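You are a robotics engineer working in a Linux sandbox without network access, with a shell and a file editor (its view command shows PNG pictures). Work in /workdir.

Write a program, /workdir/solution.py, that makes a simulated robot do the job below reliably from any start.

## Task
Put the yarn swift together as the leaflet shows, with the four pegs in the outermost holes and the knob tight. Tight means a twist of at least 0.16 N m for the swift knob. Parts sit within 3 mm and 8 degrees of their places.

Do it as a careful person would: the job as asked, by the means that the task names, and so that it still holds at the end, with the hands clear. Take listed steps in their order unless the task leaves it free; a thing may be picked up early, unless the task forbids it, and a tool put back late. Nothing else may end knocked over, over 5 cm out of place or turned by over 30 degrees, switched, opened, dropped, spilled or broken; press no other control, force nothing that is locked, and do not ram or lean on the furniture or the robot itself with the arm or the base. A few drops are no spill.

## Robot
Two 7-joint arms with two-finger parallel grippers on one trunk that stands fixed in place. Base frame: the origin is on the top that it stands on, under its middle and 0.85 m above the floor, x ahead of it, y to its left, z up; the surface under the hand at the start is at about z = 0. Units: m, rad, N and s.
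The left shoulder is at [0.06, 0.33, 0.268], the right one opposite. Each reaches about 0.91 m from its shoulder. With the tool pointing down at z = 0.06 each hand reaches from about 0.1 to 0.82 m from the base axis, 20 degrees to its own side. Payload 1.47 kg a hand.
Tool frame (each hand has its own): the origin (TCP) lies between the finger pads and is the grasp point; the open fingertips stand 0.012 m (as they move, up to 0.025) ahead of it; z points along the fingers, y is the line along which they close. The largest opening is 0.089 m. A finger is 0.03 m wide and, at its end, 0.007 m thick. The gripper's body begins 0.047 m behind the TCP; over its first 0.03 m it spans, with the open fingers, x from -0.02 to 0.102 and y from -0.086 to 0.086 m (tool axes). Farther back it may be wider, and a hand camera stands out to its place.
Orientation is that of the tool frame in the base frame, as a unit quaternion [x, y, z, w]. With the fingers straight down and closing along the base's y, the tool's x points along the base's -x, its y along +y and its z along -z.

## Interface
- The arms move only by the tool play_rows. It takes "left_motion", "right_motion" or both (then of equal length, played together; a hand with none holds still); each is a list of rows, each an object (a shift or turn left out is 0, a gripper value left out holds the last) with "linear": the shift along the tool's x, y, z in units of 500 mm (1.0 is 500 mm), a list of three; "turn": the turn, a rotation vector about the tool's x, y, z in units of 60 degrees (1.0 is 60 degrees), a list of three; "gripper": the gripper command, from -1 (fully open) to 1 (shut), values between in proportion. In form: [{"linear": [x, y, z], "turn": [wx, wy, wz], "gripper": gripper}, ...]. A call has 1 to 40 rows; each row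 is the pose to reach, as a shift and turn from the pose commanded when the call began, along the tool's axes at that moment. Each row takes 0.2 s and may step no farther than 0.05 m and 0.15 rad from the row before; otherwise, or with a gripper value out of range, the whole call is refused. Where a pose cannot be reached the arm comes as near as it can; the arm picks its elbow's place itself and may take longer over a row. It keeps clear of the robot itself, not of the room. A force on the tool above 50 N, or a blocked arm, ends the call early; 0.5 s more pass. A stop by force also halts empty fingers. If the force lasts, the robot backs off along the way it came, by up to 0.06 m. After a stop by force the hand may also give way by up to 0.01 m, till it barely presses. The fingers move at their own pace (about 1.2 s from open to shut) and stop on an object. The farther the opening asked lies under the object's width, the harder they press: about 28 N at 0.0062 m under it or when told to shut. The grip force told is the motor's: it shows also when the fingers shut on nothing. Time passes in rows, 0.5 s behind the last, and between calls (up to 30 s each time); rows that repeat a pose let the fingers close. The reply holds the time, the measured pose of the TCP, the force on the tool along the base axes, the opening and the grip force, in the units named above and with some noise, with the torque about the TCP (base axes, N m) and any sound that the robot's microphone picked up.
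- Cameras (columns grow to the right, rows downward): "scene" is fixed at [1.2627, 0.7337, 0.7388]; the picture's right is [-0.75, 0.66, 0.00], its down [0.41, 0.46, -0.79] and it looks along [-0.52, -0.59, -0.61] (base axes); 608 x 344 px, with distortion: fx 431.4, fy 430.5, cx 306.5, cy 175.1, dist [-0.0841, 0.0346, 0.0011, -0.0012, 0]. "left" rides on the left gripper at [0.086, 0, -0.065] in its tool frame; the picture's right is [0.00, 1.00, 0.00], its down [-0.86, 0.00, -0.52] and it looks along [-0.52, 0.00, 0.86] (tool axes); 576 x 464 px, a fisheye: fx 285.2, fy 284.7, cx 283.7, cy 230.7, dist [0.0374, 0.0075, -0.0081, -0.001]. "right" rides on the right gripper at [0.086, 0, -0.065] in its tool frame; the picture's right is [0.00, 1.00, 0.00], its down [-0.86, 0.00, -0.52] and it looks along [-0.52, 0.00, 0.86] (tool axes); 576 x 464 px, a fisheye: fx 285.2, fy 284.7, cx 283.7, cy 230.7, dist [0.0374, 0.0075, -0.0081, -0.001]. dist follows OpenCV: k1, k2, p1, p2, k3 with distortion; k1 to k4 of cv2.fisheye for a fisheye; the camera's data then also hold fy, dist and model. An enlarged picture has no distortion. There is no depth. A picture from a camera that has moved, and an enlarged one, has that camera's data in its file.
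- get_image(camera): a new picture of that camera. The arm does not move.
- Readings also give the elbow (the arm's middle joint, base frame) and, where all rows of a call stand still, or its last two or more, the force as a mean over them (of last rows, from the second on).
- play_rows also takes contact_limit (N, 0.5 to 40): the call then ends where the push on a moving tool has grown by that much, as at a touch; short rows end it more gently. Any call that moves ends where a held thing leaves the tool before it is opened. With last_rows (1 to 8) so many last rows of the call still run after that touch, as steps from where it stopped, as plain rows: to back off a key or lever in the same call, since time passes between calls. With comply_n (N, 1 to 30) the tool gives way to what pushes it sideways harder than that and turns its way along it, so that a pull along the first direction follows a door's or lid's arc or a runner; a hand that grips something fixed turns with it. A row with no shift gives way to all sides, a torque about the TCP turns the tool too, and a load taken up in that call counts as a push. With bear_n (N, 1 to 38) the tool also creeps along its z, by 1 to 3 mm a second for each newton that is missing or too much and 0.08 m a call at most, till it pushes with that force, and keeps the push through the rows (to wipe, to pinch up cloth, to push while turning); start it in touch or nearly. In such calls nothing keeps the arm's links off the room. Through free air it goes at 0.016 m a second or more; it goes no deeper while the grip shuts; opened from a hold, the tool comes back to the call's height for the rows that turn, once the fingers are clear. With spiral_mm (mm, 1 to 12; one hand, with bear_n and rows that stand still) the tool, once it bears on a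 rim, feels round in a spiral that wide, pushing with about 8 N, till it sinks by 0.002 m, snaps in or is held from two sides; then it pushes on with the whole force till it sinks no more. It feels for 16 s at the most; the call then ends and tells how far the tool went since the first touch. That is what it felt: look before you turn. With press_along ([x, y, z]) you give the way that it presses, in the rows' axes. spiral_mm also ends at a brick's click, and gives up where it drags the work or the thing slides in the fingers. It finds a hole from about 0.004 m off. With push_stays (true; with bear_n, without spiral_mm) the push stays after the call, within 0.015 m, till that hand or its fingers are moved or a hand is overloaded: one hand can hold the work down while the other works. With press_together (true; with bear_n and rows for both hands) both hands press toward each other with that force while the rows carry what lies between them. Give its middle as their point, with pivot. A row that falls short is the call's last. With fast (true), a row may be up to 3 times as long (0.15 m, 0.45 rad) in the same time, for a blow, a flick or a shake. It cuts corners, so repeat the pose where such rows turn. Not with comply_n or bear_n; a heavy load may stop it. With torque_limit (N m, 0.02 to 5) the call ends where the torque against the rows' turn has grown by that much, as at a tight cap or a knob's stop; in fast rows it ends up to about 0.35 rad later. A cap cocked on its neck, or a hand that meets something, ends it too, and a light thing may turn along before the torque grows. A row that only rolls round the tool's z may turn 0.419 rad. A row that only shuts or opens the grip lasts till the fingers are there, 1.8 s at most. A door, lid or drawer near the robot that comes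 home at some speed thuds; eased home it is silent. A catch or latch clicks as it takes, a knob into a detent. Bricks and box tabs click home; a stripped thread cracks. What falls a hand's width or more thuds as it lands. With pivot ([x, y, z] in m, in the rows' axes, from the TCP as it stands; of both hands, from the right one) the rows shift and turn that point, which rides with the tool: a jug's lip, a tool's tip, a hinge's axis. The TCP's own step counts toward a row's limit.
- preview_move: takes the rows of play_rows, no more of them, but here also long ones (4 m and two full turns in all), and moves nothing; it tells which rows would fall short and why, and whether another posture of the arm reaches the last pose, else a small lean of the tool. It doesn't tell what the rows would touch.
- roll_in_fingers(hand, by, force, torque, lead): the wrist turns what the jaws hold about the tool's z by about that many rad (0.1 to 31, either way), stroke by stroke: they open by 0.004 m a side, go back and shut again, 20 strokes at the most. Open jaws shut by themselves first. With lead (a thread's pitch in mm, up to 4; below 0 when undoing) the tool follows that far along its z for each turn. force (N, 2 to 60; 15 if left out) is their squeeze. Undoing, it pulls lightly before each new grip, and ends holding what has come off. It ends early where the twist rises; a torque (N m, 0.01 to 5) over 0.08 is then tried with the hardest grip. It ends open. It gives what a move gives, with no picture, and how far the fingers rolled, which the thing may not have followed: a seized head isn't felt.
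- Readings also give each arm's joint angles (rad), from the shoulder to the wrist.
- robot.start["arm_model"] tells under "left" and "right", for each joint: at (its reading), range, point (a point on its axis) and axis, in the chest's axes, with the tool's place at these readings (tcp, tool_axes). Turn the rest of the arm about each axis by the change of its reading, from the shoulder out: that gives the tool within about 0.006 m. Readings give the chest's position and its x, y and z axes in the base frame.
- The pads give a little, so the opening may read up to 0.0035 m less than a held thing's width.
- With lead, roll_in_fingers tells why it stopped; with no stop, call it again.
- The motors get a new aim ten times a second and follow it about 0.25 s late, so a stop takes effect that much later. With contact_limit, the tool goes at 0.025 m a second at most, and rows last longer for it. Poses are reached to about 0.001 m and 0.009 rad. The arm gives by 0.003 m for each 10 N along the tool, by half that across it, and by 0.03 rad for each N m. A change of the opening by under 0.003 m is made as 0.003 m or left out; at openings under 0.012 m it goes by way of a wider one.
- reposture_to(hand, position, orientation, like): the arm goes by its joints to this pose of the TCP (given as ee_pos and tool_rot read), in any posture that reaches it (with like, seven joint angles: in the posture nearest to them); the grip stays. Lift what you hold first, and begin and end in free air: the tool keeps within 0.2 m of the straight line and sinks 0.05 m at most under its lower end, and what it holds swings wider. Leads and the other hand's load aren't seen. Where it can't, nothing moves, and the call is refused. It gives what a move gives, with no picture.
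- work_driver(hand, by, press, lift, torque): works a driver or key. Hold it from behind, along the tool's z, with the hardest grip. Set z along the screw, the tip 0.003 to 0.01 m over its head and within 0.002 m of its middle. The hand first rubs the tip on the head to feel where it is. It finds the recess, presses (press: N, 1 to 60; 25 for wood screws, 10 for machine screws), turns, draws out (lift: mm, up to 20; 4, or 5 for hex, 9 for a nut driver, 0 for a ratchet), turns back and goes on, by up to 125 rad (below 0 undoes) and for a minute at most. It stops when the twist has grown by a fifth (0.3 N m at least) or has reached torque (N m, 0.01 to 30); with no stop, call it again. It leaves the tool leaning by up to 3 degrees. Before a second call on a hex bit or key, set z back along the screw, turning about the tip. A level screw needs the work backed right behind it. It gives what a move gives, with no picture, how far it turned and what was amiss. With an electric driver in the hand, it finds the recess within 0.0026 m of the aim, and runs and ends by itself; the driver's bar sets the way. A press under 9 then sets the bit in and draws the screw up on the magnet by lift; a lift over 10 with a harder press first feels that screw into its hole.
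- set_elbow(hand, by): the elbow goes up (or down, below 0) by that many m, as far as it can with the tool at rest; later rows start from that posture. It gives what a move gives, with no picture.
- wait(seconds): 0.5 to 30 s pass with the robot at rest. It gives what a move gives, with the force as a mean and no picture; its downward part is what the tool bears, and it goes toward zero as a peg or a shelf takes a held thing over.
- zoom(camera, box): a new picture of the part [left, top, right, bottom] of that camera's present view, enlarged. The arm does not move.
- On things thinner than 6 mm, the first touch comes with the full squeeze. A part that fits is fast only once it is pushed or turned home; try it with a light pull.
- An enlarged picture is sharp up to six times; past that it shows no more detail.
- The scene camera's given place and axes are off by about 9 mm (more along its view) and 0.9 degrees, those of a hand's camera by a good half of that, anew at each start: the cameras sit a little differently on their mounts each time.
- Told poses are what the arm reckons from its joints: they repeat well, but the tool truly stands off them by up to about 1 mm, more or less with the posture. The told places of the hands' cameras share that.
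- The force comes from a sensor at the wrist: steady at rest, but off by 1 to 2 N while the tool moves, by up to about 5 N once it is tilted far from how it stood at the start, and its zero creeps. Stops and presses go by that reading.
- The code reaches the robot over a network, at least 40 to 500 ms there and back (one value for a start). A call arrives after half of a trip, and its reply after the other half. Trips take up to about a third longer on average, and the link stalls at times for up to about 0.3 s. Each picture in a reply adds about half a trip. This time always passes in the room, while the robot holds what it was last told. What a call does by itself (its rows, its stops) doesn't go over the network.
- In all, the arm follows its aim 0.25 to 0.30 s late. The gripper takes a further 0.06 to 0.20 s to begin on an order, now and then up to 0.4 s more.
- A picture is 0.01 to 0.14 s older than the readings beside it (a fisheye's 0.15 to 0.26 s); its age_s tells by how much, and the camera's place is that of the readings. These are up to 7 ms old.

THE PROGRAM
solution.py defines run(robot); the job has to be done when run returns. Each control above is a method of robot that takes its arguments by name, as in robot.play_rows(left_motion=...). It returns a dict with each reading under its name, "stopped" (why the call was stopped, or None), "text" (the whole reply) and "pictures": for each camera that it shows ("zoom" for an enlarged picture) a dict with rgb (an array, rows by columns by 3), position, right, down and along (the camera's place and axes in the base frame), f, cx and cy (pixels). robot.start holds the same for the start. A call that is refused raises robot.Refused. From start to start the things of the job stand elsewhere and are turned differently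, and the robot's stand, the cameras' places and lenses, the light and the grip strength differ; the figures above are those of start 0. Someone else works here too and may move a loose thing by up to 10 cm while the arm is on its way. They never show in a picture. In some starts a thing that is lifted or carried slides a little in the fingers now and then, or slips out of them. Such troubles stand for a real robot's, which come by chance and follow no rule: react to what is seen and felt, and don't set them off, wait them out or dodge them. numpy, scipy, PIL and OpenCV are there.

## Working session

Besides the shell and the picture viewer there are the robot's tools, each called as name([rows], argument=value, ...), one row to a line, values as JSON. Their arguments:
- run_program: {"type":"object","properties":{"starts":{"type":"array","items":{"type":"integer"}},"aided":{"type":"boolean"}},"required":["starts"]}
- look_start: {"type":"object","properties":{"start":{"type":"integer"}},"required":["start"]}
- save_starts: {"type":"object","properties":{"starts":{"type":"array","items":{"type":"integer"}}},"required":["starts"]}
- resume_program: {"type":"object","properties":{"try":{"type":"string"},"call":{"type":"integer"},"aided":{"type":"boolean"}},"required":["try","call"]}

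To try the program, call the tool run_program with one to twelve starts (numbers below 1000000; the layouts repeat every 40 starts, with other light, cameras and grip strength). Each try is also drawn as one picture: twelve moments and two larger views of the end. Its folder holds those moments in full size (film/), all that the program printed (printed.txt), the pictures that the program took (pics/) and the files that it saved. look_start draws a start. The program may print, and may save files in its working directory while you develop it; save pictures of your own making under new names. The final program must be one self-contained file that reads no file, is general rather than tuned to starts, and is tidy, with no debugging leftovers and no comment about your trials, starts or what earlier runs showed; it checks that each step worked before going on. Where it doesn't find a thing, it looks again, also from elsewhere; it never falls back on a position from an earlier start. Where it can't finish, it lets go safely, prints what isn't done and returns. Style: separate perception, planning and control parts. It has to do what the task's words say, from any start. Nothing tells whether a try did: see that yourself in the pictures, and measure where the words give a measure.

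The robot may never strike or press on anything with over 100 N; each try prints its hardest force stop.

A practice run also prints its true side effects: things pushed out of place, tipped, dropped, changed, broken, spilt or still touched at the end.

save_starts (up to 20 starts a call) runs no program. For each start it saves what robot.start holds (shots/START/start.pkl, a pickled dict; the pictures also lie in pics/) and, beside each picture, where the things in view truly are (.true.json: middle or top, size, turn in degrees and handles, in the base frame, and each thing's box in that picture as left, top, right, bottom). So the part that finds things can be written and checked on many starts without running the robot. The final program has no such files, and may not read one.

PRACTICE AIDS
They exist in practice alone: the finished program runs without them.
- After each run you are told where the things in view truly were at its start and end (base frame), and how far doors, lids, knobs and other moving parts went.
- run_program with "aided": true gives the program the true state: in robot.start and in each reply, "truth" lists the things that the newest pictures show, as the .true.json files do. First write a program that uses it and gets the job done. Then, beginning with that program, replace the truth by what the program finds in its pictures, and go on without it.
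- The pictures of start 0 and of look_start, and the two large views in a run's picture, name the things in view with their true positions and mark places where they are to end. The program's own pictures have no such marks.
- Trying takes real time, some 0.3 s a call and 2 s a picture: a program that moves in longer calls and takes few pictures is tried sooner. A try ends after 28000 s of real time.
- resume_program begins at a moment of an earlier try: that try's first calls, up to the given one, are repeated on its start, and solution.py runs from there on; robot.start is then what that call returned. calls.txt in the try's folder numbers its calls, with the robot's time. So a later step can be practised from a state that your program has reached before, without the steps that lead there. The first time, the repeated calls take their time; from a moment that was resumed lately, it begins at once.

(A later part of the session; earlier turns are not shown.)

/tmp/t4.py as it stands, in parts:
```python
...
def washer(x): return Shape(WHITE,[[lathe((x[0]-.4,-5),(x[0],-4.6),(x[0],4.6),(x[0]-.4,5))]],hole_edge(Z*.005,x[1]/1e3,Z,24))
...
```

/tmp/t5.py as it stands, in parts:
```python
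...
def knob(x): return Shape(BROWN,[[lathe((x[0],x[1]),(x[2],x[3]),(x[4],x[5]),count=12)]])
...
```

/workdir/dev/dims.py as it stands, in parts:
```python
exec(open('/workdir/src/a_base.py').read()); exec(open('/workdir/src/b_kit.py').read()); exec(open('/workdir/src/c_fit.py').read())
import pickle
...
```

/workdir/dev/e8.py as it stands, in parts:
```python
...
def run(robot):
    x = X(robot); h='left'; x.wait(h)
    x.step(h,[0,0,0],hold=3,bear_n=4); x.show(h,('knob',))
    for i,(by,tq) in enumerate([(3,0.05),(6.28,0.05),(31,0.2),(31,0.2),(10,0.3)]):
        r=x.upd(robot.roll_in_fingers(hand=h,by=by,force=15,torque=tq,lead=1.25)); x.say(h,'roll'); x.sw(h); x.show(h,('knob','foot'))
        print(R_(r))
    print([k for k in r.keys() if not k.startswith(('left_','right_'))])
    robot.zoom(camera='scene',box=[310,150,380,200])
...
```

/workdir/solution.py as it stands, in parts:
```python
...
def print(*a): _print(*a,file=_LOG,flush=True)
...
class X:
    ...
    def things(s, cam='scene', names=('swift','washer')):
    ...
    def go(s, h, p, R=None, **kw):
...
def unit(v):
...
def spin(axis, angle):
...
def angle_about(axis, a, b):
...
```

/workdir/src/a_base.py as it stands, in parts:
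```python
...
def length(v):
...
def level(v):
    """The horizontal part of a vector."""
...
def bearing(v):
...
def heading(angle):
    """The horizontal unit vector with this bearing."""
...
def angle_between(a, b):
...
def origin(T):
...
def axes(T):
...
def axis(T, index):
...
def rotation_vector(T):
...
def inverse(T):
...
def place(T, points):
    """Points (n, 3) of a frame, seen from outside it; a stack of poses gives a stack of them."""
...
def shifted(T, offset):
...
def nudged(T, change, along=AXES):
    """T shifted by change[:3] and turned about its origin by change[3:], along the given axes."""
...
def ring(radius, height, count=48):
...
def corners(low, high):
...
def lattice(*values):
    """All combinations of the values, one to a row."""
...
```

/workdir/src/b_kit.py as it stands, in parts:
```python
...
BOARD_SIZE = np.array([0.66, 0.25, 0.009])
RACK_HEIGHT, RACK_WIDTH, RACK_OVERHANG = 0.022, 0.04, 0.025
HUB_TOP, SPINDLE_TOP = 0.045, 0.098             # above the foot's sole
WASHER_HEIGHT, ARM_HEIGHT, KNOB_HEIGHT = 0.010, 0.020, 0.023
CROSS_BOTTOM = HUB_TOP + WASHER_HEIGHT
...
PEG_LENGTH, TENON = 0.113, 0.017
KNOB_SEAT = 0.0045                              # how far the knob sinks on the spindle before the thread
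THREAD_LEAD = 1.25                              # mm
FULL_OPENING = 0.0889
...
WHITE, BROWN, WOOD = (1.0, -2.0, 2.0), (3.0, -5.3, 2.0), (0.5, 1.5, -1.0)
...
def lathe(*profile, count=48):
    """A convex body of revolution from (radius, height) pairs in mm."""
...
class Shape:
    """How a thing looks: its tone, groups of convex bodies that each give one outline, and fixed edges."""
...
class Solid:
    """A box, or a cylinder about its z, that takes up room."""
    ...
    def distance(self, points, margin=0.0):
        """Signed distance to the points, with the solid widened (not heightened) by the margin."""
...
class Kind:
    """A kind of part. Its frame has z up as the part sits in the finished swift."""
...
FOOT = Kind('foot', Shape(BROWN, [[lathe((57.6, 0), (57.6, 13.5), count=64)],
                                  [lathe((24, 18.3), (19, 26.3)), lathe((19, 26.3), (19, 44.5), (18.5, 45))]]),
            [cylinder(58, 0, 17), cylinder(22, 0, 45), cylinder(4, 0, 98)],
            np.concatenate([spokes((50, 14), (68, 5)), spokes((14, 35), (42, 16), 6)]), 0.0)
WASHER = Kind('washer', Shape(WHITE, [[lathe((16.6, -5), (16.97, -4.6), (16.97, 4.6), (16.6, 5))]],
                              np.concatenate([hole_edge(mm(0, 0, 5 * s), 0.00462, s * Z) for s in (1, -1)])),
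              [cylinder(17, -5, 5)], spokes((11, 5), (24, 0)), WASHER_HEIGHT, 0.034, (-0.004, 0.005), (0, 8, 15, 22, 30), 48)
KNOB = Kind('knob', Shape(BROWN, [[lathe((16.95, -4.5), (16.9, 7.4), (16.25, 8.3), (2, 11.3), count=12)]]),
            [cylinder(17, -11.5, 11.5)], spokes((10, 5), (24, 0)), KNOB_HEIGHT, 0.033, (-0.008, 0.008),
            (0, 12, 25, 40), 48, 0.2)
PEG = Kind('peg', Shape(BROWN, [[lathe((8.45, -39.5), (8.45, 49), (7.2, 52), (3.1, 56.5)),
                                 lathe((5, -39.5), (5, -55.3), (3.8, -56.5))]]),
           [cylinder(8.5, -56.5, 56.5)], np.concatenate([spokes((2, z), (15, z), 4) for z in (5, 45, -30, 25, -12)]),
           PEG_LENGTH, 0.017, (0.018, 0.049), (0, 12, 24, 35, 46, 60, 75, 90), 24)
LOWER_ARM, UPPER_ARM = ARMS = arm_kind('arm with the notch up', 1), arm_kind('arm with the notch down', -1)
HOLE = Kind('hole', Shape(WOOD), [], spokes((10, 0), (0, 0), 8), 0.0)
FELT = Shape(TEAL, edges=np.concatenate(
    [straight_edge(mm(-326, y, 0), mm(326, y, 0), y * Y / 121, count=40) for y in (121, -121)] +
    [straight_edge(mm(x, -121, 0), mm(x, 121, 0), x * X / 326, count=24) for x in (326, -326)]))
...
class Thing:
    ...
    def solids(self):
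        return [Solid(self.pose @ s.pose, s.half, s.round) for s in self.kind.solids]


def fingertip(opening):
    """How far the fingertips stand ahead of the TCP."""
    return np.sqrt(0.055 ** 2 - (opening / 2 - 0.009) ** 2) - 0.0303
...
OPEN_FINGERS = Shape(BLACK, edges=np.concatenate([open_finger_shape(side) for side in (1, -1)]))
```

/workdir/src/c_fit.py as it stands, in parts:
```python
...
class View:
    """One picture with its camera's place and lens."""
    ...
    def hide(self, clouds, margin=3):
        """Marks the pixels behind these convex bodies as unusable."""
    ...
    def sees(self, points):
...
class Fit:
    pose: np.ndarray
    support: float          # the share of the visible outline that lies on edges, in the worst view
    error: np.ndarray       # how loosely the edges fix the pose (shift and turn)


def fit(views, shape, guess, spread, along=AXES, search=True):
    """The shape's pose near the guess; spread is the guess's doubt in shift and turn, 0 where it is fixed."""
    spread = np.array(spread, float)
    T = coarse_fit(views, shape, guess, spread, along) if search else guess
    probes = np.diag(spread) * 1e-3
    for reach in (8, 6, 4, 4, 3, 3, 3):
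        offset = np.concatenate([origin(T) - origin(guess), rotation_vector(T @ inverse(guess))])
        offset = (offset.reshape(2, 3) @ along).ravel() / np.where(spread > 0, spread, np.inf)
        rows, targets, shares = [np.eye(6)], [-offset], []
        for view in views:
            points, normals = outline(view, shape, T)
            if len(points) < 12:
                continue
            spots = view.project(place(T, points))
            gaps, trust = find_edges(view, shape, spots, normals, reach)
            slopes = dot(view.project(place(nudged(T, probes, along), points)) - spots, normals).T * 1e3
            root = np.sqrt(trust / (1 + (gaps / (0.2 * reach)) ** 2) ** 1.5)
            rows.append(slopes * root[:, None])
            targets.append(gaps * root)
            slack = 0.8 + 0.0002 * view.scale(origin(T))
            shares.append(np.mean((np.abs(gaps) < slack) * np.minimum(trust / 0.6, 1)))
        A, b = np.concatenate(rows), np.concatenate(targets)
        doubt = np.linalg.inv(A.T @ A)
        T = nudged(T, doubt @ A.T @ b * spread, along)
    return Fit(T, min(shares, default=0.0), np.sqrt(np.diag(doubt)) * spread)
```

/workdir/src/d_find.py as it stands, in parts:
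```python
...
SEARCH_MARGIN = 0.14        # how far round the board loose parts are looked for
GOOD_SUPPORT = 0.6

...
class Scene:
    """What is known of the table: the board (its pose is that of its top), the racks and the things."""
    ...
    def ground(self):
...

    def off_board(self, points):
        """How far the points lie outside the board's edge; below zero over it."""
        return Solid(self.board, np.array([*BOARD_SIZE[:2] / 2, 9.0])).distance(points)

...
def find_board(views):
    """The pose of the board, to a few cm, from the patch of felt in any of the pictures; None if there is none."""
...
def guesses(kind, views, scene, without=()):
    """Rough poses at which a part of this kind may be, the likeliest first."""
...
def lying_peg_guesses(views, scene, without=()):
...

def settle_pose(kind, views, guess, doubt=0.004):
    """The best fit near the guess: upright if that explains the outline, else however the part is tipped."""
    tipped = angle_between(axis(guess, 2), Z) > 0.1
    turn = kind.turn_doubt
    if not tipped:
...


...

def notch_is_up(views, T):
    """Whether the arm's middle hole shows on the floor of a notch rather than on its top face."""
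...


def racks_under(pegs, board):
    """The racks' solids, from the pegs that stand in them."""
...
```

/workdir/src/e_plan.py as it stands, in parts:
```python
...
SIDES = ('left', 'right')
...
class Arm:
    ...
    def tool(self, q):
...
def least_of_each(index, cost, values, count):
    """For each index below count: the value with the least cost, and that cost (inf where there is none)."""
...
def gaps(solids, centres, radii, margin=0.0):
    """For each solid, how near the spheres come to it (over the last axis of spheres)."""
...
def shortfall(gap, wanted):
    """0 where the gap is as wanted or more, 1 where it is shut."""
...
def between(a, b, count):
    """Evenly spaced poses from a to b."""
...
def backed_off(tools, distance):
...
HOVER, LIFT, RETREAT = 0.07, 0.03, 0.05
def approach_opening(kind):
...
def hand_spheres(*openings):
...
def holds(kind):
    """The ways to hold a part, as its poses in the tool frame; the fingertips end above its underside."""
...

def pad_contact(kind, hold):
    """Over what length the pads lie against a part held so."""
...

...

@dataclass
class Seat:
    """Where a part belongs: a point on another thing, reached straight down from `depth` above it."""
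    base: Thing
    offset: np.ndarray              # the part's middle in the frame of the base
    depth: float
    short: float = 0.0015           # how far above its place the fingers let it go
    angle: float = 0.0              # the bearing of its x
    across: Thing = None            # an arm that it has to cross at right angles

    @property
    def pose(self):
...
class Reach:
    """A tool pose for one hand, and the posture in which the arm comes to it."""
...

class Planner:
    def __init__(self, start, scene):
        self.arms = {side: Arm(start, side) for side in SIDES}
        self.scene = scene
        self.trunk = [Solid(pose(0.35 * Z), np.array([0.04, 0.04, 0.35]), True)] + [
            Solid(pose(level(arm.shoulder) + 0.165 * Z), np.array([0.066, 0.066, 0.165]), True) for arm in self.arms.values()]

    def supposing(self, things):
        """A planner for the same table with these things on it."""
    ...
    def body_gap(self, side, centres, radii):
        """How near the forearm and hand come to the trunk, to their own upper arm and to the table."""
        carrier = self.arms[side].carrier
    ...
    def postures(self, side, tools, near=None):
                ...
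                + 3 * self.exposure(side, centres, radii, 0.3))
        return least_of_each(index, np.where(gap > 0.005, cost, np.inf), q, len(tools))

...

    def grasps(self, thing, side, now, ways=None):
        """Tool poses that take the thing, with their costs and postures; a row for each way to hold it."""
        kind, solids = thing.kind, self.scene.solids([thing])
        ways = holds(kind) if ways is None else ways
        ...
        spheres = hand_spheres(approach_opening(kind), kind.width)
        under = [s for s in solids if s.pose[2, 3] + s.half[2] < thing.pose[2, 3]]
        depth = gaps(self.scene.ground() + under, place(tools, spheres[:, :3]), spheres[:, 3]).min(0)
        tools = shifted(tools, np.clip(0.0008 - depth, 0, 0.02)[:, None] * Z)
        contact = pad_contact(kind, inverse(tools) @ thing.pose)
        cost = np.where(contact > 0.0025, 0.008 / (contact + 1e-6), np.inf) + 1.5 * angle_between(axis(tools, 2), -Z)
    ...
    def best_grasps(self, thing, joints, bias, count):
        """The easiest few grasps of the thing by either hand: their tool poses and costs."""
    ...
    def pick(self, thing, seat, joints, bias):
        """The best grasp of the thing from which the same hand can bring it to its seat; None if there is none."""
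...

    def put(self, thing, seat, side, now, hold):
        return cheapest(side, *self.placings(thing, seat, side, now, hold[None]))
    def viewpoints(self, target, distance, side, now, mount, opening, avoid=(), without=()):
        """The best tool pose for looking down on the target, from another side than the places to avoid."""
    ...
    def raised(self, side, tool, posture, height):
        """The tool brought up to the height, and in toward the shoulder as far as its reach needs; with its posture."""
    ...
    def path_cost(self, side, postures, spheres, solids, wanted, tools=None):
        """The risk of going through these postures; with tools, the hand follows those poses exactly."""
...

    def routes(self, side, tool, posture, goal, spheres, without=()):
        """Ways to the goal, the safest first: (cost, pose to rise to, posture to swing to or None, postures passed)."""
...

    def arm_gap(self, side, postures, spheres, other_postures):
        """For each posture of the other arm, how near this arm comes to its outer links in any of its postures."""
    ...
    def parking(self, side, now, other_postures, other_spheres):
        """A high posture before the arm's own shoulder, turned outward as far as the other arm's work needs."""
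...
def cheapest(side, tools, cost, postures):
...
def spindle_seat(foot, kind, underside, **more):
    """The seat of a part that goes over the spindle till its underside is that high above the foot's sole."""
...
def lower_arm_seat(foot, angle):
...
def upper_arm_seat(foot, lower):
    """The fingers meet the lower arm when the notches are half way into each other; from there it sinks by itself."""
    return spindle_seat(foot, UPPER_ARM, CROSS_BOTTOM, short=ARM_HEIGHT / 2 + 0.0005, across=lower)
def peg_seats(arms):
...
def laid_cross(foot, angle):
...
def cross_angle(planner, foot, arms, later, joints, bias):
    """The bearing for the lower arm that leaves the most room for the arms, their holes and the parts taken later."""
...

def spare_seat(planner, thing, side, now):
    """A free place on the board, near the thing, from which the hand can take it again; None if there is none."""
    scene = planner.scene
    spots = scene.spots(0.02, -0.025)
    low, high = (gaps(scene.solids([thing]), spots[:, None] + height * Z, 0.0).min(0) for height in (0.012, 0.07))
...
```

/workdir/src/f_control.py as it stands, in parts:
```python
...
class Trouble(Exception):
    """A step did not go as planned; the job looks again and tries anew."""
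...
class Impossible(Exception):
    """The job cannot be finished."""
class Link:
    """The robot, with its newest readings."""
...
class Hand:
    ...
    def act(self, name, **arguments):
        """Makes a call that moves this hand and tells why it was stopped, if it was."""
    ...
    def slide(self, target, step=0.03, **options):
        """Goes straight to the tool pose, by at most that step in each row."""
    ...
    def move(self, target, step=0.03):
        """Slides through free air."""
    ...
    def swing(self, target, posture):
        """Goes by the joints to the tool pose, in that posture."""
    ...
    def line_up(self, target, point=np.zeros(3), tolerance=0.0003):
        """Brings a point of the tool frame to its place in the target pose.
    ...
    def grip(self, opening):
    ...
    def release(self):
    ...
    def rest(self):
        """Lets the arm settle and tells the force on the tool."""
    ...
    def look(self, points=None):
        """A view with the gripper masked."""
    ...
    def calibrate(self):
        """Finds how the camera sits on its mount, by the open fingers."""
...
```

```bash
cd /workdir && python3 - <<'E'
p='src/b_kit.py'; s=open(p).read()
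s=s.replace("""KNOB = Kind('knob', Shape(BROWN, [[lathe((16.95, -4.5), (16.9, 7.4), (16.25, 8.3), (2, 11.3), count=12)]]),
""","""KNOB = Kind('knob', Shape(BROWN, [[lathe((16.95, -4.5), (16.9, 7.4), (16.25, 8.3), (2, 11.3), count=12) @ spin(Z, np.pi / 12)]]),
""")
s=s.replace("""LOWER_ARM, UPPER_ARM = ARMS""","""STANDING_PEG = Shape(BROWN, [PEG.shape.bodies[0][:1]])
LOWER_ARM, UPPER_ARM = ARMS""")
s=s.replace("""for s in self.kind.solids]
""","""for s in self.kind.solids]

    def hull(self):
        return np.concatenate([solid.hull() for solid in self.solids()])
""")
open(p,'w').write(s)

p='src/c_fit.py'; s=open(p).read()
s=s.replace("""    error: np.ndarray       # how loosely the edges fix the pose (shift and turn)
""","")
s=s.replace("""        doubt = np.linalg.inv(A.T @ A)
        T = nudged(T, doubt @ A.T @ b * spread, along)
    return Fit(T, min(shares, default=0.0), np.sqrt(np.diag(doubt)) * spread)""","""        T = nudged(T, np.linalg.solve(A.T @ A, A.T @ b) * spread, along)
    return Fit(T, min(shares, default=0.0))""")
open(p,'w').write(s)

p='src/d_find.py'; s=open(p).read()
s=s.replace('''    def off_board(self''','''    def of(self, *kinds):
        return [thing for thing in self.things if thing.kind in kinds]

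    def is_taken(self, T, without=()):
        """Whether a thing at this pose would stand in another one."""
        return any(solid.distance(origin(T)) < 0.002 for solid in self.solids(without))

    def mask(self, view, thing, without=()):
        """The view with all masked that may stand between the camera and the thing."""
        floor = thing.pose[2, 3] + 0.01 * (thing.kind is FOOT)
        hulls = [solid.hull() for solid in self.solids([thing, *without])]
        return view.hide([np.maximum(hull, [-9, -9, floor]) for hull in hulls if hull[:, 2].max() > floor + 0.001])

    def off_board(self''')
a=s.index("def settle_pose"); b=s.index("def notch_is_up")
s=s[:a]+'''def shape_at(kind, T):
    return STANDING_PEG if kind is PEG and axis(T, 2)[2] > 0.9 else kind.shape


def settle_pose(kind, views, guess, doubt=0.004):
    """The best fit near the guess: upright if that explains the outline, else however the part is tipped."""
    shape, turn = shape_at(kind, guess), kind.turn_doubt
    tipped = angle_between(axis(guess, 2), Z) > 0.1
    if not tipped:
        upright = pose(origin(guess), swing(axis(guess, 2), Z) @ axes(guess))
        best = fit(views, shape, upright, [doubt, doubt, 0.0007, 0, 0, turn])
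        if best.support > 0.85 or kind is FOOT:
            return best
    tip = {WASHER: 0.3, KNOB: 0.3, PEG: 0.08}.get(kind, 0.04)
    starts = [guess]
    if kind in (WASHER, KNOB) and not tipped:
        starts = [pose(origin(best.pose), spin(heading(a), 0.55) @ axes(guess)) for a in np.arange(5) * 0.4 * np.pi]
    elif kind is PEG and axis(guess, 2)[2] < 0.5:
        starts.append(guess @ pose(-0.008 * Z, spin(X, np.pi)))
    loose = max((fit(views, shape, T, [doubt, doubt, max(0.003, 0.008 * (kind is PEG)), tip, tip, turn], axes(T))
                 for T in starts), key=lambda found: found.support)
    return loose if tipped or loose.support > best.support + 0.08 else best


def fit_held(kind, view, guess):
    """The pose of a part between the pads, which fix it but for a slide and a turn in their plane."""
    turn = kind.turn_doubt if kind is KNOB else 0.004 * (kind in ARMS)
    return fit([view], kind.shape, guess, [0.003, 0.0003, 0.003, 0.005, 0.07, turn], axes(guess))


'''+s[b:]
open(p,'w').write(s)

p='src/e_plan.py'; s=open(p).read()
s=s.replace('''def pad_contact''','''def pinched(hold):
    """The hold as closing pads make it: in their middle, with the part's y along theirs."""
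    up = unit(axis(hold, 2) * [1, 0, 1])
    return pose(origin(hold) * [1, 0, 1], np.column_stack([np.cross(Y, up), Y, up]))


def seating_tool(kind, seat, hold, near):
    """The tool pose, turned like `near`, that has the held part on its seat."""
    turn = angle_about(Z, axis(seat.pose, 1), axis(near @ hold, 1))
    return seat.pose @ pose(R=spin(Z, np.round(turn / np.pi) * np.pi if kind in ARMS else turn)) @ inverse(hold)


def following(tool, kind, before, after):
    """The tool pose, moved as a part has moved."""
    R = axes(after) @ axes(before).T if kind in ARMS else swing(axis(before, 2), axis(after, 2))
    return pose(origin(after), R) @ shifted(tool, -origin(before))


def pad_contact''')
s=s.replace('''class Planner:
''','''@dataclass
class Route:
    """A way to a tool pose: straight to `rise`, by the joints to `over`, then straight on; or straight all the way."""
    cost: float
    postures: np.ndarray
    rise: np.ndarray = None
    over: Reach = None


class Planner:
''')
s=s.replace('''        self.scene = scene
''','''        self.scene = scene
        self.shunned = {side: [] for side in SIDES}     # postures that have not worked
''')
s=s.replace('''        return least_of_each(index, np.where(gap > 0.005''','''        for failed in self.shunned[side]:
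            cost += 8 * shortfall(np.abs(q - failed).max(1), 0.7)
        return least_of_each(index, np.where(gap > 0.005''')
a=s.index("    def routes("); b=s.index("    def arm_gap")
s=s[:a]+'''    def route(self, tool, posture, goal, spheres, without=()):
        """The safest way from the tool pose and posture to the goal."""
        side, solids, found = goal.side, self.scene.solids(without), []
        if length(origin(goal.tool) - origin(tool)) < 0.15 and np.abs(goal.posture - posture).max() < 0.6:
            way = np.linspace(posture, goal.posture, 12)
            found.append(Route(self.path_cost(side, way, spheres, solids, 0.008, between(tool, goal.tool, 12)) - 1, way))
        for height in (0.0, 0.17, 0.21, 0.25, 0.3, 0.36):
            up, up_posture = self.raised(side, tool, posture, height)
            over, over_posture = self.raised(side, goal.tool, goal.posture, height)
            legs = [np.linspace(a, b, count) for a, b, count in
                    ((posture, up_posture, 8), (up_posture, over_posture, 30), (over_posture, goal.posture, 8))]
            cost = (self.path_cost(side, legs[1], spheres, solids, 0.03) + 3 * height
                    + 0.3 * self.path_cost(side, legs[0], spheres, solids, 0.003, between(tool, up, 8))
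                    + 0.3 * self.path_cost(side, legs[2], spheres, solids, 0.003, between(over, goal.tool, 8)))
            found.append(Route(cost, np.concatenate(legs), up, Reach(side, over, over_posture, cost)))
        return min(found, key=lambda route: route.cost)

    def beside(self, reach, tools, spheres, without=()):
        """The roomiest of some tool poses near a known one, in a posture like its own; the first where all have room."""
        postures, change = self.postures(reach.side, tools, reach.posture)
        room = gaps(self.scene.solids(without), place(tools, spheres[:, :3]), spheres[:, 3]).min(0)
        cost = 4 * shortfall(room, 0.01) + change + 0.3 * np.arange(len(tools))
        return cheapest(reach.side, tools, np.where(change < 1.2, cost, np.inf), postures)

'''+s[b:]
open(p,'w').write(s)
E
cat >> src/f_control.py <<'E'


# ======================================================================================
# Control: getting about and looking
# ======================================================================================

class Crew:
    """Both hands at the table: takes them from place to place and keeps the scene up to date by their cameras."""

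    def __init__(self, robot):
        self.link = Link(robot)
        self.hands = {side: Hand(self.link, side) for side in SIDES}
        self.scene = Scene(pose(BOARD_SIZE[2] * Z))
        self.planner = Planner(robot.start, self.scene)
        self.working = None

    def joints(self):
        return {side: hand.joints for side, hand in self.hands.items()}

    def bias(self):
        """The cost of using each hand; changing hands takes time."""
        return {side: 3.0 * (self.working not in (None, side)) for side in SIDES}

    def travel(self, reach, busy=True):
        """Takes a hand to a tool pose; if it is busy with the job, the other arm first gets out of its way."""
        if reach is None:
            raise Trouble('there is no way to get there')
        hand, other = self.hands[reach.side], self.hands[SIDES[reach.side == 'left']]
        spheres = hand.spheres()
        route = self.planner.route(hand.tool, hand.joints, reach, spheres, [hand.thing])
        if busy:
            self.working = hand.side
            if self.planner.arm_gap(hand.side, route.postures, spheres, other.joints[None])[0] < 0.09:
                self.travel(self.planner.parking(other.side, other.joints, route.postures, spheres), False)
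        try:
            if route.over:
                if length(origin(route.rise) - origin(hand.tool)) > 0.002:
                    hand.move(route.rise)
                hand.swing(route.over.tool, route.over.posture)
            if not route.over or route.over.tool is not reach.tool:
                hand.move(reach.tool)
        except Trouble as trouble:
            if not isinstance(trouble, Slipped):
                self.planner.shunned[hand.side].append(reach.posture)
            raise
        return hand

    def go_and_see(self, target, distance, avoid=(), without=()):
        """Takes the handiest camera to that distance over the target, and returns its hand."""
        options = []
        for side, hand in self.hands.items():
            reach = self.planner.viewpoints(target, distance, side, hand.joints, hand.mount, FULL_OPENING, avoid, without)
            options += [(reach.cost + self.bias()[side], side, reach)] if reach and not hand.thing else []
        hand = self.travel(min(options)[2] if options else None)
        if hand.opening < FULL_OPENING - 0.002:
            hand.grip(FULL_OPENING)
        hand.rest()
        if not hand.calibrated:
            hand.calibrate()
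        return hand

    def watch(self, hand, thing, points=None, without=()):
        """An enlarged view of the thing, or of these points of it, with all masked that may hide it."""
        return self.scene.mask(hand.look(thing.hull() if points is None else points), thing, without)

    def measure(self, hand, thing, spread, points=None, least=GOOD_SUPPORT):
        """Sets the pose of a thing that has moved by about the spread, in its own axes; False if it is not seen there."""
        found = fit([self.watch(hand, thing, points)], shape_at(thing.kind, thing.pose), thing.pose, spread, axes(thing.pose))
        if found.support > least:
            thing.pose = found.pose
        return found.support > least

    def measure_hold(self, hand):
        thing = hand.thing
        near = thing.hull()[length(thing.hull() - origin(hand.tool)) < 0.115]
        found = fit_held(thing.kind, hand.look(near), thing.pose)
        if found.support > GOOD_SUPPORT:
            thing.pose, hand.hold = found.pose, inverse(hand.tool) @ found.pose
        return found.support > GOOD_SUPPORT

    def spot(self, hand, overview, kind, count, without=(), rough=None):
        """Up to `count` things of this kind that the scene does not have yet: guessed in the overview, proved enlarged."""
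        found = []
        for guess in guesses(kind, [overview], self.scene, without) if rough is None else rough:
            known = Scene(self.scene.board, self.scene.racks, self.scene.things + found)
            if len(found) == count or known.is_taken(guess, without):
                continue
            thing = Thing(kind, guess)
            around = origin(guess) + (thing.hull() - origin(guess)) * (1.8 if kind in (WASHER, KNOB) else 1.15)
            view = known.mask(copy.deepcopy(overview) if kind in ARMS else hand.look(around), thing, without)
            result = settle_pose(kind, [view], guess, 0.008 if kind is PEG else 0.005)
            thing.pose = result.pose
            if result.support > SURE_SUPPORT and shown_share(view, thing) > 0.5 and not known.is_taken(thing.pose, without):
                found.append(thing)
        return found

    def find_the_board(self):
        """Sets the board's rough pose from the first pictures, or else from looks round the table."""
        views = [View(self.link.robot.start['pictures']['scene'])] + [hand.look() for hand in self.hands.values()]
        for angle in np.radians([0, -40, 40, -75, 75, None] if False else [0, -40, 40, -75, 75]):
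            board = find_board(views)
            if board is not None:
                self.scene.board = board
                return
            views.append(self.go_and_see(0.5 * heading(angle), 0.5).look())
        raise Impossible('the board with the kit was not found')

    def stations(self, near):
        """Points over the board and then round it to look down on, those near the given point first."""
        over, around = (place(self.scene.board, lattice(along, across, [0.0]))
                        for along, across in (([0.0, -0.2, 0.2], [0.0]), ([0.0, -0.33, 0.33], [-0.17, 0.17])))
        return [point for group in (over, around) for point in group[np.argsort(length(group - near))]]

    def survey(self):
        """Finds the whole kit."""
        self.find_the_board()
        scene, eyes = self.scene, []
        wanted = {FOOT: 1, PEG: 4, LOWER_ARM: 2, WASHER: 2, KNOB: 1}
        for station in self.stations(origin(scene.board)):
            unseen = Solid(scene.board, np.array([*BOARD_SIZE[:2] / 2, RACK_HEIGHT + PEG_LENGTH]))
            scene.racks, racks = [unseen], scene.racks
            try:
                hand = self.go_and_see(station, 0.34, eyes)
            except Trouble:
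                continue
            finally:
                scene.racks = racks
            overview = hand.look()
            if not eyes:
                scene.board = fit([overview], FELT, find_board([overview]), [0.02, 0.02, 0, 0, 0, 0.04]).pose
            eyes.append(origin(overview.pose))
            for kind in [kind for kind in wanted if wanted[kind]]:
                for thing in self.spot(hand, overview, kind, wanted[kind]):
                    if kind is LOWER_ARM and not notch_is_up([hand.look(place(thing.pose, ring(0.03, 0.0)))], thing.pose):
                        thing.kind = UPPER_ARM
                    scene.things.append(thing)
                    wanted[kind] -= 1
                scene.racks = racks_under(scene.of(PEG), scene.board)
            if not any(wanted.values()):
                return
        raise Impossible('not found: ' + ', '.join(kind.name for kind in wanted if wanted[kind]))

    def search(self, thing):
        """Finds a thing that is not where it was: from above its last place first, then from all round."""
        last, eyes = level(origin(thing.pose)), []
        for station in [last, *self.stations(last)]:
            try:
                hand = self.go_and_see(station, 0.32, eyes)
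            except Trouble:
                continue
            overview = hand.look()
            eyes.append(origin(overview.pose))
            rough = guesses(thing.kind, [overview], self.scene, [thing])
            if thing.kind is PEG:
                rough = lying_peg_guesses([overview], self.scene, [thing]) + rough
            for found in self.spot(hand, overview, thing.kind, 1, [thing], rough):
                thing.pose = found.pose
                return
        raise Impossible(f'the {thing.kind.name} was lost')
E
cat > src/g_job.py <<'E'


# ======================================================================================
# Control: taking, fitting and tightening
# ======================================================================================

TIGHT = 0.25                # N m; well over the 0.16 that is asked for


class Fitter:
    """The single steps of the job, each with its checks."""

    def __init__(self, crew):
        self.crew, self.scene, self.planner = crew, crew.scene, crew.planner

    def approach(self, thing, choose):
        """Brings open fingers round the thing, by the grasp that choose() gives, and returns that hand."""
        kind = thing.kind
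        for _ in range(4):
            reach = choose()
            if reach is None:
                raise Impossible(f'no hand can get at the {kind.name}')
            if not self.crew.hands[reach.side].calibrated:
                self.crew.working = reach.side
                self.crew.go_and_see(origin(self.scene.board), 0.34)
            hand = self.crew.travel(Reach(reach.side, backed_off(reach.tool, HOVER), reach.posture, reach.cost))
            hand.grip(approach_opening(kind))
            hand.rest()
            before, found = thing.pose, settle_pose(kind, [self.crew.watch(hand, thing)], thing.pose, 0.003)
            if found.support < GOOD_SUPPORT:
                self.crew.search(thing)
                continue
            thing.pose = found.pose
            grasp = following(reach.tool, kind, before, thing.pose)
            if length(origin(grasp) - origin(reach.tool)) < 0.005 and length(rotation_vector(grasp @ inverse(reach.tool))) < 0.08:
                break
        else:
            raise Trouble(f'the {kind.name} was not seen well enough to take it')
        grasp = self.planner.clear_of_ground(thing, grasp[None])[0]
        hand.line_up(backed_off(grasp, 0.055 if kind is PEG else 0.035), tolerance=0.0006)
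        hand.slide(grasp, 0.002, contact_limit=6)
        if length(origin(hand.tool) - origin(grasp)) > 0.003:
            self.planner.shunned[hand.side].append(hand.joints)
            hand.slide(backed_off(grasp, HOVER))
            raise Trouble(f'the fingers met something on their way to the {kind.name}')
        return hand

    def take(self, thing, seat):
        """Picks the thing up so that it can be brought to its seat, and returns the hand that holds it."""
        hand = self.approach(thing, lambda: self.planner.pick(thing, seat, self.crew.joints(), self.crew.bias()))
        hand.grip(0.0)
        if abs(hand.opening - thing.kind.width) > 0.003:
            hand.grip(approach_opening(thing.kind))
            hand.slide(backed_off(hand.tool, HOVER))
            raise Trouble(f'the fingers did not close on the {thing.kind.name}')
        hand.thing, hand.hold = thing, pinched(inverse(hand.tool) @ thing.pose)
        foot = self.scene.of(FOOT)[0]
        on_spindle = length(level(origin(thing.pose) - origin(foot.pose))) < 0.01
        threaded = on_spindle * max(foot.pose[2, 3] + SPINDLE_TOP - thing.pose[2, 3], 0)
        hand.move(shifted(hand.tool, (LIFT + threaded) * Z), 0.01)
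        hand.rest()
        self.crew.measure_hold(hand)
        return hand

    def sight(self, hand, seat, side_first):
        """Measures the hold and the seat from one place over it, and returns the tool pose that seats the part."""
        thing, kind = hand.thing, hand.thing.kind
        reach = self.planner.put(thing, seat, hand.side, hand.joints, hand.hold)
        if reach is None:
            raise Trouble(f'the {kind.name} cannot be brought to its place as it is held')
        aside = side_first * (0.07 if kind in ARMS else 0.024 if kind is PEG else 0.0) * axis(reach.tool, 1)
        offsets = np.array([(seat.depth + height) * Z + way * aside for height in (0.014, 0.035) for way in (1, -1)])
        self.crew.travel(self.planner.beside(reach, shifted(reach.tool, offsets), hand.spheres(), [thing]))
        hand.rest()
        self.crew.measure_hold(hand)
        if not self.measure_seat(hand, seat):
            raise Trouble(f'the place for the {kind.name} was not seen')
        return seating_tool(kind, seat, hand.hold, hand.tool)

    def measure_seat(self, hand, seat):
        crew, base = self.crew, seat.base
        if base.kind is FOOT:
            seen = crew.measure(hand, base, [0.002, 0.002, 0.001, 0, 0, 0])
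            return seen and (not seat.across or self.measure_cross(hand, seat.across))
        if base.kind in ARMS:
            end = place(base.pose, corners([0.13, -0.025, 0.01], [0.21, 0.025, 0.01]) * np.sign(seat.offset[0]) ** X)
            return self.measure_cross(hand, base) and crew.measure(hand, base, [0.001, 0.001, 0.001, 0.002, 0.005, 0.005], end)
        return True

    def measure_cross(self, hand, arm):
        """Finds how an arm on the spindle has turned; the other one, if it is in its notch, has turned with it."""
        before = arm.pose
        mates = [other for other in self.scene.of(*ARMS) if other is not arm and length(origin(other.pose) - origin(before)) < 0.005]
        view = self.scene.mask(hand.look(), arm, mates)
        found = max((fit([view], arm.kind.shape, before, [0.0015, 0.0015, 0.001, 0.002, 0.005, turn], axes(before))
                     for turn in (0.02, 0.25)), key=lambda result: result.support)
        if found.support > FAIR_SUPPORT:
            for thing in self.scene.things:
                if thing in (arm, *mates) or (thing.kind is PEG and self.rides(thing, [arm, *mates], before, arm)):
                    thing.pose = found.pose @ inverse(before) @ thing.pose
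        return found.support > FAIR_SUPPORT

    def rides(self, peg, arms, before, arm):
        return abs(peg.pose[2, 3] - before[2, 3] - PEG_LENGTH / 2 + TENON - ARM_HEIGHT / 2) < 0.006 and all(
            hand.thing is not peg for hand in self.crew.hands.values())

    def lower(self, hand, target, limit):
        """Goes down till the tool is at the target or bears on something, and tells how far short it is."""
        free = hand.rest()
        for _ in range(5):
            short = hand.tool[2, 3] - target[2, 3]
            step = limit / 6000
            goal = shifted(hand.tool, -min(short, 40 * step) * Z)
            if short < 0.001:
                break
            if hand.slide(goal, step, contact_limit=limit) and (hand.rest() - free)[2] > 0.7 * limit:
                break
        return hand.tool[2, 3] - target[2, 3]

    def feel_in(self, hand, seat, seated, rings):
        """Lowers the held part on to its seat, trying round it where it meets the rim; True once it can be let go."""
        kind = hand.thing.kind
        tip = origin(hand.hold @ pose(-kind.height / 2 * Z))
        across = spin(Z, bearing(axis(seated, 1)) + np.pi / 2)
        tries = [np.zeros(3)] + [across @ spot for radius, count in rings for spot in ring(radius, 0.0, count)]
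        for offset in tries:
            above = shifted(seated, offset + (seat.depth + 0.004) * Z)
            hand.line_up(above, tip)
            short = self.lower(hand, shifted(seated, offset + seat.short * Z), 3.0 if kind is PEG else 7.0) + seat.short
            if short < max(seat.depth / 2, 0.003) if kind is not UPPER_ARM else short < ARM_HEIGHT - 0.005:
                return True
            hand.move(shifted(hand.tool, (above[2, 3] - hand.tool[2, 3]) * Z), 0.005)
            if short < seat.depth - 0.008:
                break
        return False

    def put(self, hand, seat):
        """Sets the held part on its seat, lets go and draws back."""
        thing = hand.thing
        for side_first, rings in ((1, [(0.0016, 2)]), (-1, [(0.0016, 6)]), (1, [(0.0016, 6), (0.003, 10)])):
            seated = self.sight(hand, seat, side_first)
            hand.move(shifted(seated, hand.tool[2, 3] * Z - seated[2, 3] * Z))
            if self.feel_in(hand, seat, seated, rings):
                break
        else:
            raise Trouble(f'the {thing.kind.name} did not go in')
        hand.release()
        thing.pose = pose(origin(seat.pose), axes(seated @ hand.hold))
        hand.move(backed_off(hand.tool, RETREAT), 0.01)
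        hand.rest()

    def is_seated(self, hand, thing, seat):
        """Whether a look shows the thing on its seat; it is kept in the scene where it was seen."""
        spread = {PEG: [0.001, 0.001, 0.002, 0.02, 0.02, 0], KNOB: [0.0007, 0.0007, 0.003, 0.03, 0.03, 0.2],
                  WASHER: [0.0007, 0.0007, 0.004, 0.02, 0.02, 0]}.get(thing.kind, [0.001, 0.001, 0.005, 0.01, 0.01, 0.05])
        seen = self.crew.measure(hand, thing, spread)
        return seen and length(origin(thing.pose) - origin(seat.pose)) < 0.004 and angle_between(axis(thing.pose, 2), Z) < 0.12

    def install(self, thing, seat):
        """Brings the thing to its seat, finding it anew and starting over where a step fails."""
        for _ in range(6):
            try:
                hand = next((hand for hand in self.crew.hands.values() if hand.thing is thing), None) or self.take(thing, seat)
                self.put(hand, seat)
                if self.is_seated(hand, thing, seat):
                    return
                if self.is_seated(self.crew.go_and_see(origin(thing.pose), 0.2, [origin(hand.tool @ hand.mount)], [thing]), thing, seat):
                    return
            except Slipped:
                self.crew.search(thing)
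            except Trouble as trouble:
                print(f'Trying again: {trouble}')
        raise Impossible(f'the {thing.kind.name} could not be put in its place')

    def tighten(self, knob):
        """Screws the knob down till the twist is reached, and checks that it then sits on the washer."""
        foot = self.scene.of(FOOT)[0]
        home = foot.pose[2, 3] + CROSS_BOTTOM + ARM_HEIGHT + WASHER_HEIGHT + KNOB_HEIGHT / 2
        hand = self.approach(knob, lambda: self.planner.screwing_grasp(knob, self.crew.joints(), self.crew.bias()))
        hold = inverse(hand.tool) @ knob.pose
        for _ in range(8):
            stopped = hand.act('roll_in_fingers', hand=hand.side, by=31, force=15, torque=TIGHT, lead=THREAD_LEAD)
            hand.rest()
            knob.pose = pose(origin(hand.tool @ hold))
            self.crew.measure(hand, knob, [0.0015, 0.0015, 0.0015, 0, 0, 0.2])
            if 'torque asked' in (stopped or '') and knob.pose[2, 3] < home + 0.003:
                hand.move(backed_off(hand.tool, RETREAT), 0.01)
                return
            hand.move(pose(origin(knob.pose), spin(Z, bearing(axis(hand.tool, 1)) - np.pi / 2)) @ inverse(holds(KNOB)[0]))
        hand.move(backed_off(hand.tool, RETREAT), 0.01)
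        raise Impossible('the knob did not get tight')


# ======================================================================================
# The job
# ======================================================================================

class Job:
    def __init__(self, robot):
        self.crew = Crew(robot)
        self.fitter = Fitter(self.crew)
        self.scene, self.planner = self.crew.scene, self.crew.planner
        self.left_to_do = ['lower washer', 'lower arm', 'upper arm', 'upper washer', 'knob'] + 4 * ['peg']

    def step(self, thing, seat):
        self.fitter.install(thing, seat)
        if thing.kind is KNOB:
            self.fitter.tighten(thing)
        self.left_to_do.pop(0)

    def clear_the_way(self, foot, angle, things):
        """Moves those of the things to a free place that the cross would cover."""
        for thing in things:
            ahead = self.planner.supposing([t for t in self.scene.things if t.kind not in ARMS] + laid_cross(foot, angle))
            costs = [planner.best_grasps(thing, self.crew.joints(), self.crew.bias(), 1)[1].min(initial=np.inf)
                     for planner in (ahead, self.planner)]
            if costs[0] > costs[1] + 6:
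                side = self.crew.working
                seat = spare_seat(ahead, thing, side, self.crew.hands[side].joints, self.scene.of(*ARMS))
                if seat:
                    self.fitter.install(thing, seat)

    def do(self):
        crew, scene = self.crew, self.scene
        for hand in crew.hands.values():
            hand.calibrate()
        crew.survey()
        (foot,), (knob,), (lower,), (upper,) = (scene.of(kind) for kind in (FOOT, KNOB, *ARMS))
        first, second = sorted(scene.of(WASHER), key=lambda washer: length(origin(washer.pose) - origin(foot.pose)))
        self.step(first, spindle_seat(foot, WASHER, HUB_TOP))
        angle = cross_angle(self.planner, foot, [lower, upper], [second, knob, *scene.of(PEG)], crew.joints(), crew.bias())
        self.clear_the_way(foot, angle, [second, knob])
        self.step(lower, lower_arm_seat(foot, angle))
        self.step(upper, upper_arm_seat(foot, lower))
        self.step(second, spindle_seat(foot, WASHER, CROSS_BOTTOM + ARM_HEIGHT))
        self.step(knob, spindle_seat(foot, KNOB, SPINDLE_TOP - KNOB_SEAT, short=0.0))
        shoulder = self.planner.arms[crew.working].shoulder
        far_first = [sorted(group, key=lambda item: -length(origin(item.pose) - shoulder))
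                     for group in (scene.of(PEG), peg_seats([lower, upper]))]
        for peg, seat in zip(*far_first):
            self.step(peg, seat)

    def withdraw(self):
        """Leaves the hands empty and clear of the work."""
        for hand in self.crew.hands.values():
            if hand.tool[2, 3] < 0.24:
                hand.slide(self.planner.raised(hand.side, hand.tool, hand.joints, 0.26)[0])


def run(robot):
    job = Job(robot)
    try:
        job.do()
    except (Impossible, Trouble) as reason:
        print(f'Stopped, since {reason}. Not done: {", ".join(job.left_to_do)}.')
    job.withdraw()
E
python3 - <<'E'
p='/workdir/src/f_control.py'; s=open(p).read()
s=s.replace("np.radians([0, -40, 40, -75, 75, None] if False else [0, -40, 40, -75, 75])","np.radians([0, -40, 40, -75, 75])")
open(p,'w').write(s)
p='/workdir/src/d_find.py'; s=open(p).read()
s=s.replace("GOOD_SUPPORT = 0.6","FAIR_SUPPORT, GOOD_SUPPORT, SURE_SUPPORT = 0.45, 0.6, 0.72")
s=s.replace('''def fit_held''','''def shown_share(view, thing):
    """How much of the thing is in the picture and not masked."""
    return view.sees(thing.hull()).mean()


def fit_held''')
open(p,'w').write(s)
p='/workdir/src/e_plan.py'; s=open(p).read()
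a=s.index("        under = [s for s in solids"); b=s.index("        contact = pad_contact")
s=s[:a]+"        tools = self.clear_of_ground(thing, tools)\n"+s[b:]
s=s.replace('''    def grasps(self''','''    def clear_of_ground(self, thing, tools):
        """The tool poses, raised as far as needed for the fingers to close over what the thing lies on."""
        spheres = hand_spheres(approach_opening(thing.kind), thing.kind.width)
        under = [s for s in self.scene.solids([thing]) if s.pose[2, 3] + s.half[2] < thing.pose[2, 3] - thing.kind.height / 3]
        depth = gaps(self.scene.ground() + under, place(tools, spheres[:, :3]), spheres[:, 3]).min(0)
        return shifted(tools, np.clip(0.0008 - depth, 0, 0.02)[:, None] * Z)

    def grasps(self''')
s=s.replace('''    def put(self''','''    def screwing_grasp(self, knob, joints, bias):
        """An upright grasp of the knob that leaves the wrist room to turn."""
        options = []
        for side in SIDES:
            tools, cost, postures = self.grasps(Thing(KNOB, pose(origin(knob.pose))), side, joints[side], holds(KNOB)[:1], [knob])
            options.append(cheapest(side, tools, cost + bias[side] + 0.3 * np.abs(postures[..., 6]), postures))
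        return min(filter(None, options), key=lambda reach: reach.cost, default=None)

    def put(self''')
s=s.replace("def grasps(self, thing, side, now, ways=None):","def grasps(self, thing, side, now, ways=None, without=()):").replace("kind, solids = thing.kind, self.scene.solids([thing])","kind, solids = thing.kind, self.scene.solids([thing, *without])")
s=s.replace("def spare_seat(planner, thing, side, now):","def spare_seat(planner, thing, side, now, others=()):")
s=s.replace("""    scene = planner.scene
    spots =""","""    scene = planner.supposing([*planner.scene.things, *others]).scene
    spots =""")
open(p,'w').write(s)
E
cat > dev/build.py <<'E'
import glob,sys
s=''.join(open(f).read() for f in sorted(glob.glob('/workdir/src/*.py')))
if 'final' not in sys.argv:
    s+='\n'+open('/workdir/dev/hook.py').read()
    for a in sys.argv[1:]: s+='\n'+open(a).read()
open('/workdir/solution.py','w').write(s); compile(s,'solution.py','exec'); print(len(s.split('\n')),'lines')
E
cat > dev/hook.py <<'E'
import pickle, time as _time, traceback, functools
np.set_printoptions(precision=2, suppress=True, linewidth=220)
_LOG = open('log.txt', 'w'); _S = dict(t=0, pic=0, truth=None, depth=0, rec=[], fits=[], t0=_time.time())
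def log(*a): print('%5.0f' % _S['t'] + ' ' * (1 + _S['depth']), *a, file=_LOG, flush=True)
def _d(T): return '(%.1f %.1f %.1f)' % tuple(origin(T) * 1000) + ' yaw %.1f tilt %.1f' % (np.degrees(bearing(axis(T, 0))), np.degrees(angle_between(axis(T, 2), Z)))
def _t(T): return '(%.0f %.0f %.0f)' % tuple(origin(T) * 1000) + ' yaw %.0f lean %.0f' % (np.degrees(bearing(axis(T, 1))) - 90, np.degrees(np.arcsin(axis(T, 0)[2])))
_call = Link.call
def call(self, name, **a):
    try: r = _call(self, name, **a)
    except Exception as e: log('REFUSED', name, e); raise
    _S['t'] = r.get('time', _S['t'])
    if r.get('truth'): _S['truth'] = r['truth']
    if r.get('pictures'): _S['pic'] += 1
    if name in ('play_rows', 'reposture_to', 'roll_in_fingers'):
        h = a.get('hand') or [k for k in a if k.endswith('_motion')][0][:-7]
        extra = ' | '.join(x for x in r['text'].split('\n') if not x.startswith(('left', 'right', 'time', 'chest', 'hardest', 'stops so', 'stopped')))
        if r['stopped'] or extra or 'contact_limit' in a or name != 'play_rows':
            dq = ' dq %.2f' % np.abs(np.array(a['like']) - r[h + '_joint angles']).max() if 'like' in a else ''
            log(' .', name[:4], h[0], r[h + '_ee_pos'], 'F', r[h + '_contact_force'], 'w', r[h + '_width'], dq, (r['stopped'] or '')[:60], extra[:200])
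    return r
Link.call = call
_view = Hand.view
def view(self, points=None):
    v = _view(self, points); v.index = _S['pic']; v.tool = self.tool; v.opening = self.opening; return v
Hand.view = view
_NAMES = {id(k.shape): k.name for k in (FOOT, WASHER, KNOB, PEG, *ARMS)}; _NAMES.update({id(STANDING_PEG): 'speg', id(FELT): 'felt', id(OPEN_FINGERS): 'fingers'})
_TRUE = {'foot': 'swift foot', 'washer': 'nylon washer', 'knob': 'swift knob', 'peg': 'swift peg', 'speg': 'swift peg', LOWER_ARM.name: 'swift arm', UPPER_ARM.name: 'swift arm'}
def _err(name, T):
    t = _S['truth']; t = t['things'] if isinstance(t, dict) else t or []
    c = [np.array(x['centre']) - (0.049 * Z if name == 'foot' else 0) for x in t if x['name'] == _TRUE.get(name)]
    return 'err %s' % (min((origin(T) - p for p in c), key=length) * 1000).round(1) if c else ''
_fit = fit
def fit(views, shape, guess, spread, along=AXES, search=True):
    r = _fit(views, shape, guess, spread, along, search); name = _NAMES.get(id(shape), 'other')
    if name != 'other':
        log(' f%d p%s' % (len(_S['fits']), getattr(views[0], 'index', '?')), name[-10:], 'sup %.2f' % r.support, _d(r.pose), 'd', ((origin(r.pose) - origin(guess)) * 1000).round(1), _err(name, r.pose))
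        _S['fits'].append(dict(name=name, guess=guess, spread=spread, along=along, pose=r.pose, support=r.support, views=[
            dict(index=getattr(v, 'index', 0), pose=v.pose, focal=v.focal, centre=v.centre, model=v.model, dist=v.dist, tool=getattr(v, 'tool', None), opening=getattr(v, 'opening', None),
                 clear=cv2.imencode('.png', v.clear.astype('u1'))[1]) for v in views]))
    return r
def _wrap(cls, name, before=None, after=None):
    f = getattr(cls, name)
    @functools.wraps(f)
    def g(self, *a, **k):
        if before: log(name, before(self, *a, **k))
        _S['depth'] += 1
        try: r = f(self, *a, **k)
        except Exception as e: _S['depth'] -= 1; log(name, '!!', type(e).__name__, e); raise
        _S['depth'] -= 1
        if after: log(name, '->', after(self, r, *a, **k))
        return r
    setattr(cls, name, g)
_R = lambda r: r and '%s %s cost %.1f q %s' % (r.side[0], _t(r.tool), r.cost, r.posture)
_wrap(Fitter, 'install', lambda s, t, seat: '=== %s %s' % (t.kind.name, _d(t.pose)))
_wrap(Fitter, 'tighten', lambda s, t: '===')
_wrap(Crew, 'search', lambda s, t: t.kind.name, lambda s, r, t: _d(t.pose))
_wrap(Planner, 'pick', None, lambda s, r, *a: _R(r))
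_wrap(Planner, 'put', None, lambda s, r, *a: _R(r))
_wrap(Planner, 'parking', None, lambda s, r, *a: _R(r))
_wrap(Planner, 'route', None, lambda s, r, tool, q, goal, *a: 'cost %.1f %s to %s' % (r.cost, 'z %.2f/%.2f' % (r.rise[2, 3], r.over.tool[2, 3]) if r.over else 'straight', _t(goal.tool)))
_wrap(Crew, 'measure_hold', None, lambda s, r, h: '%s hold %s pitch %.1f' % (r, origin(h.hold) * 1000, np.degrees(np.arcsin(axis(h.hold, 2)[0]))))
_wrap(Hand, 'line_up', None, lambda s, r, target, point=np.zeros(3), **k: (origin(s.tool @ pose(point)) - origin(target @ pose(point))) * 1000)
_wrap(Fitter, 'lower', None, lambda s, r, *a: 'short %.1f' % (r * 1000))
_wrap(Fitter, 'is_seated', None, lambda s, r, h, t, seat: '%s %s' % (r, (origin(t.pose) - origin(seat.pose)) * 1000))
_run = run
def run(robot):
    try: _run(robot)
    except Exception: log(traceback.format_exc()); print(traceback.format_exc()[-600:])
    finally:
        pickle.dump(_S['fits'], open('fits.pkl', 'wb')); log('END real %.0f s, %d pictures' % (_time.time() - _S['t0'], _S['pic']))
E
python3 dev/build.py
```

```text
1862 lines
```

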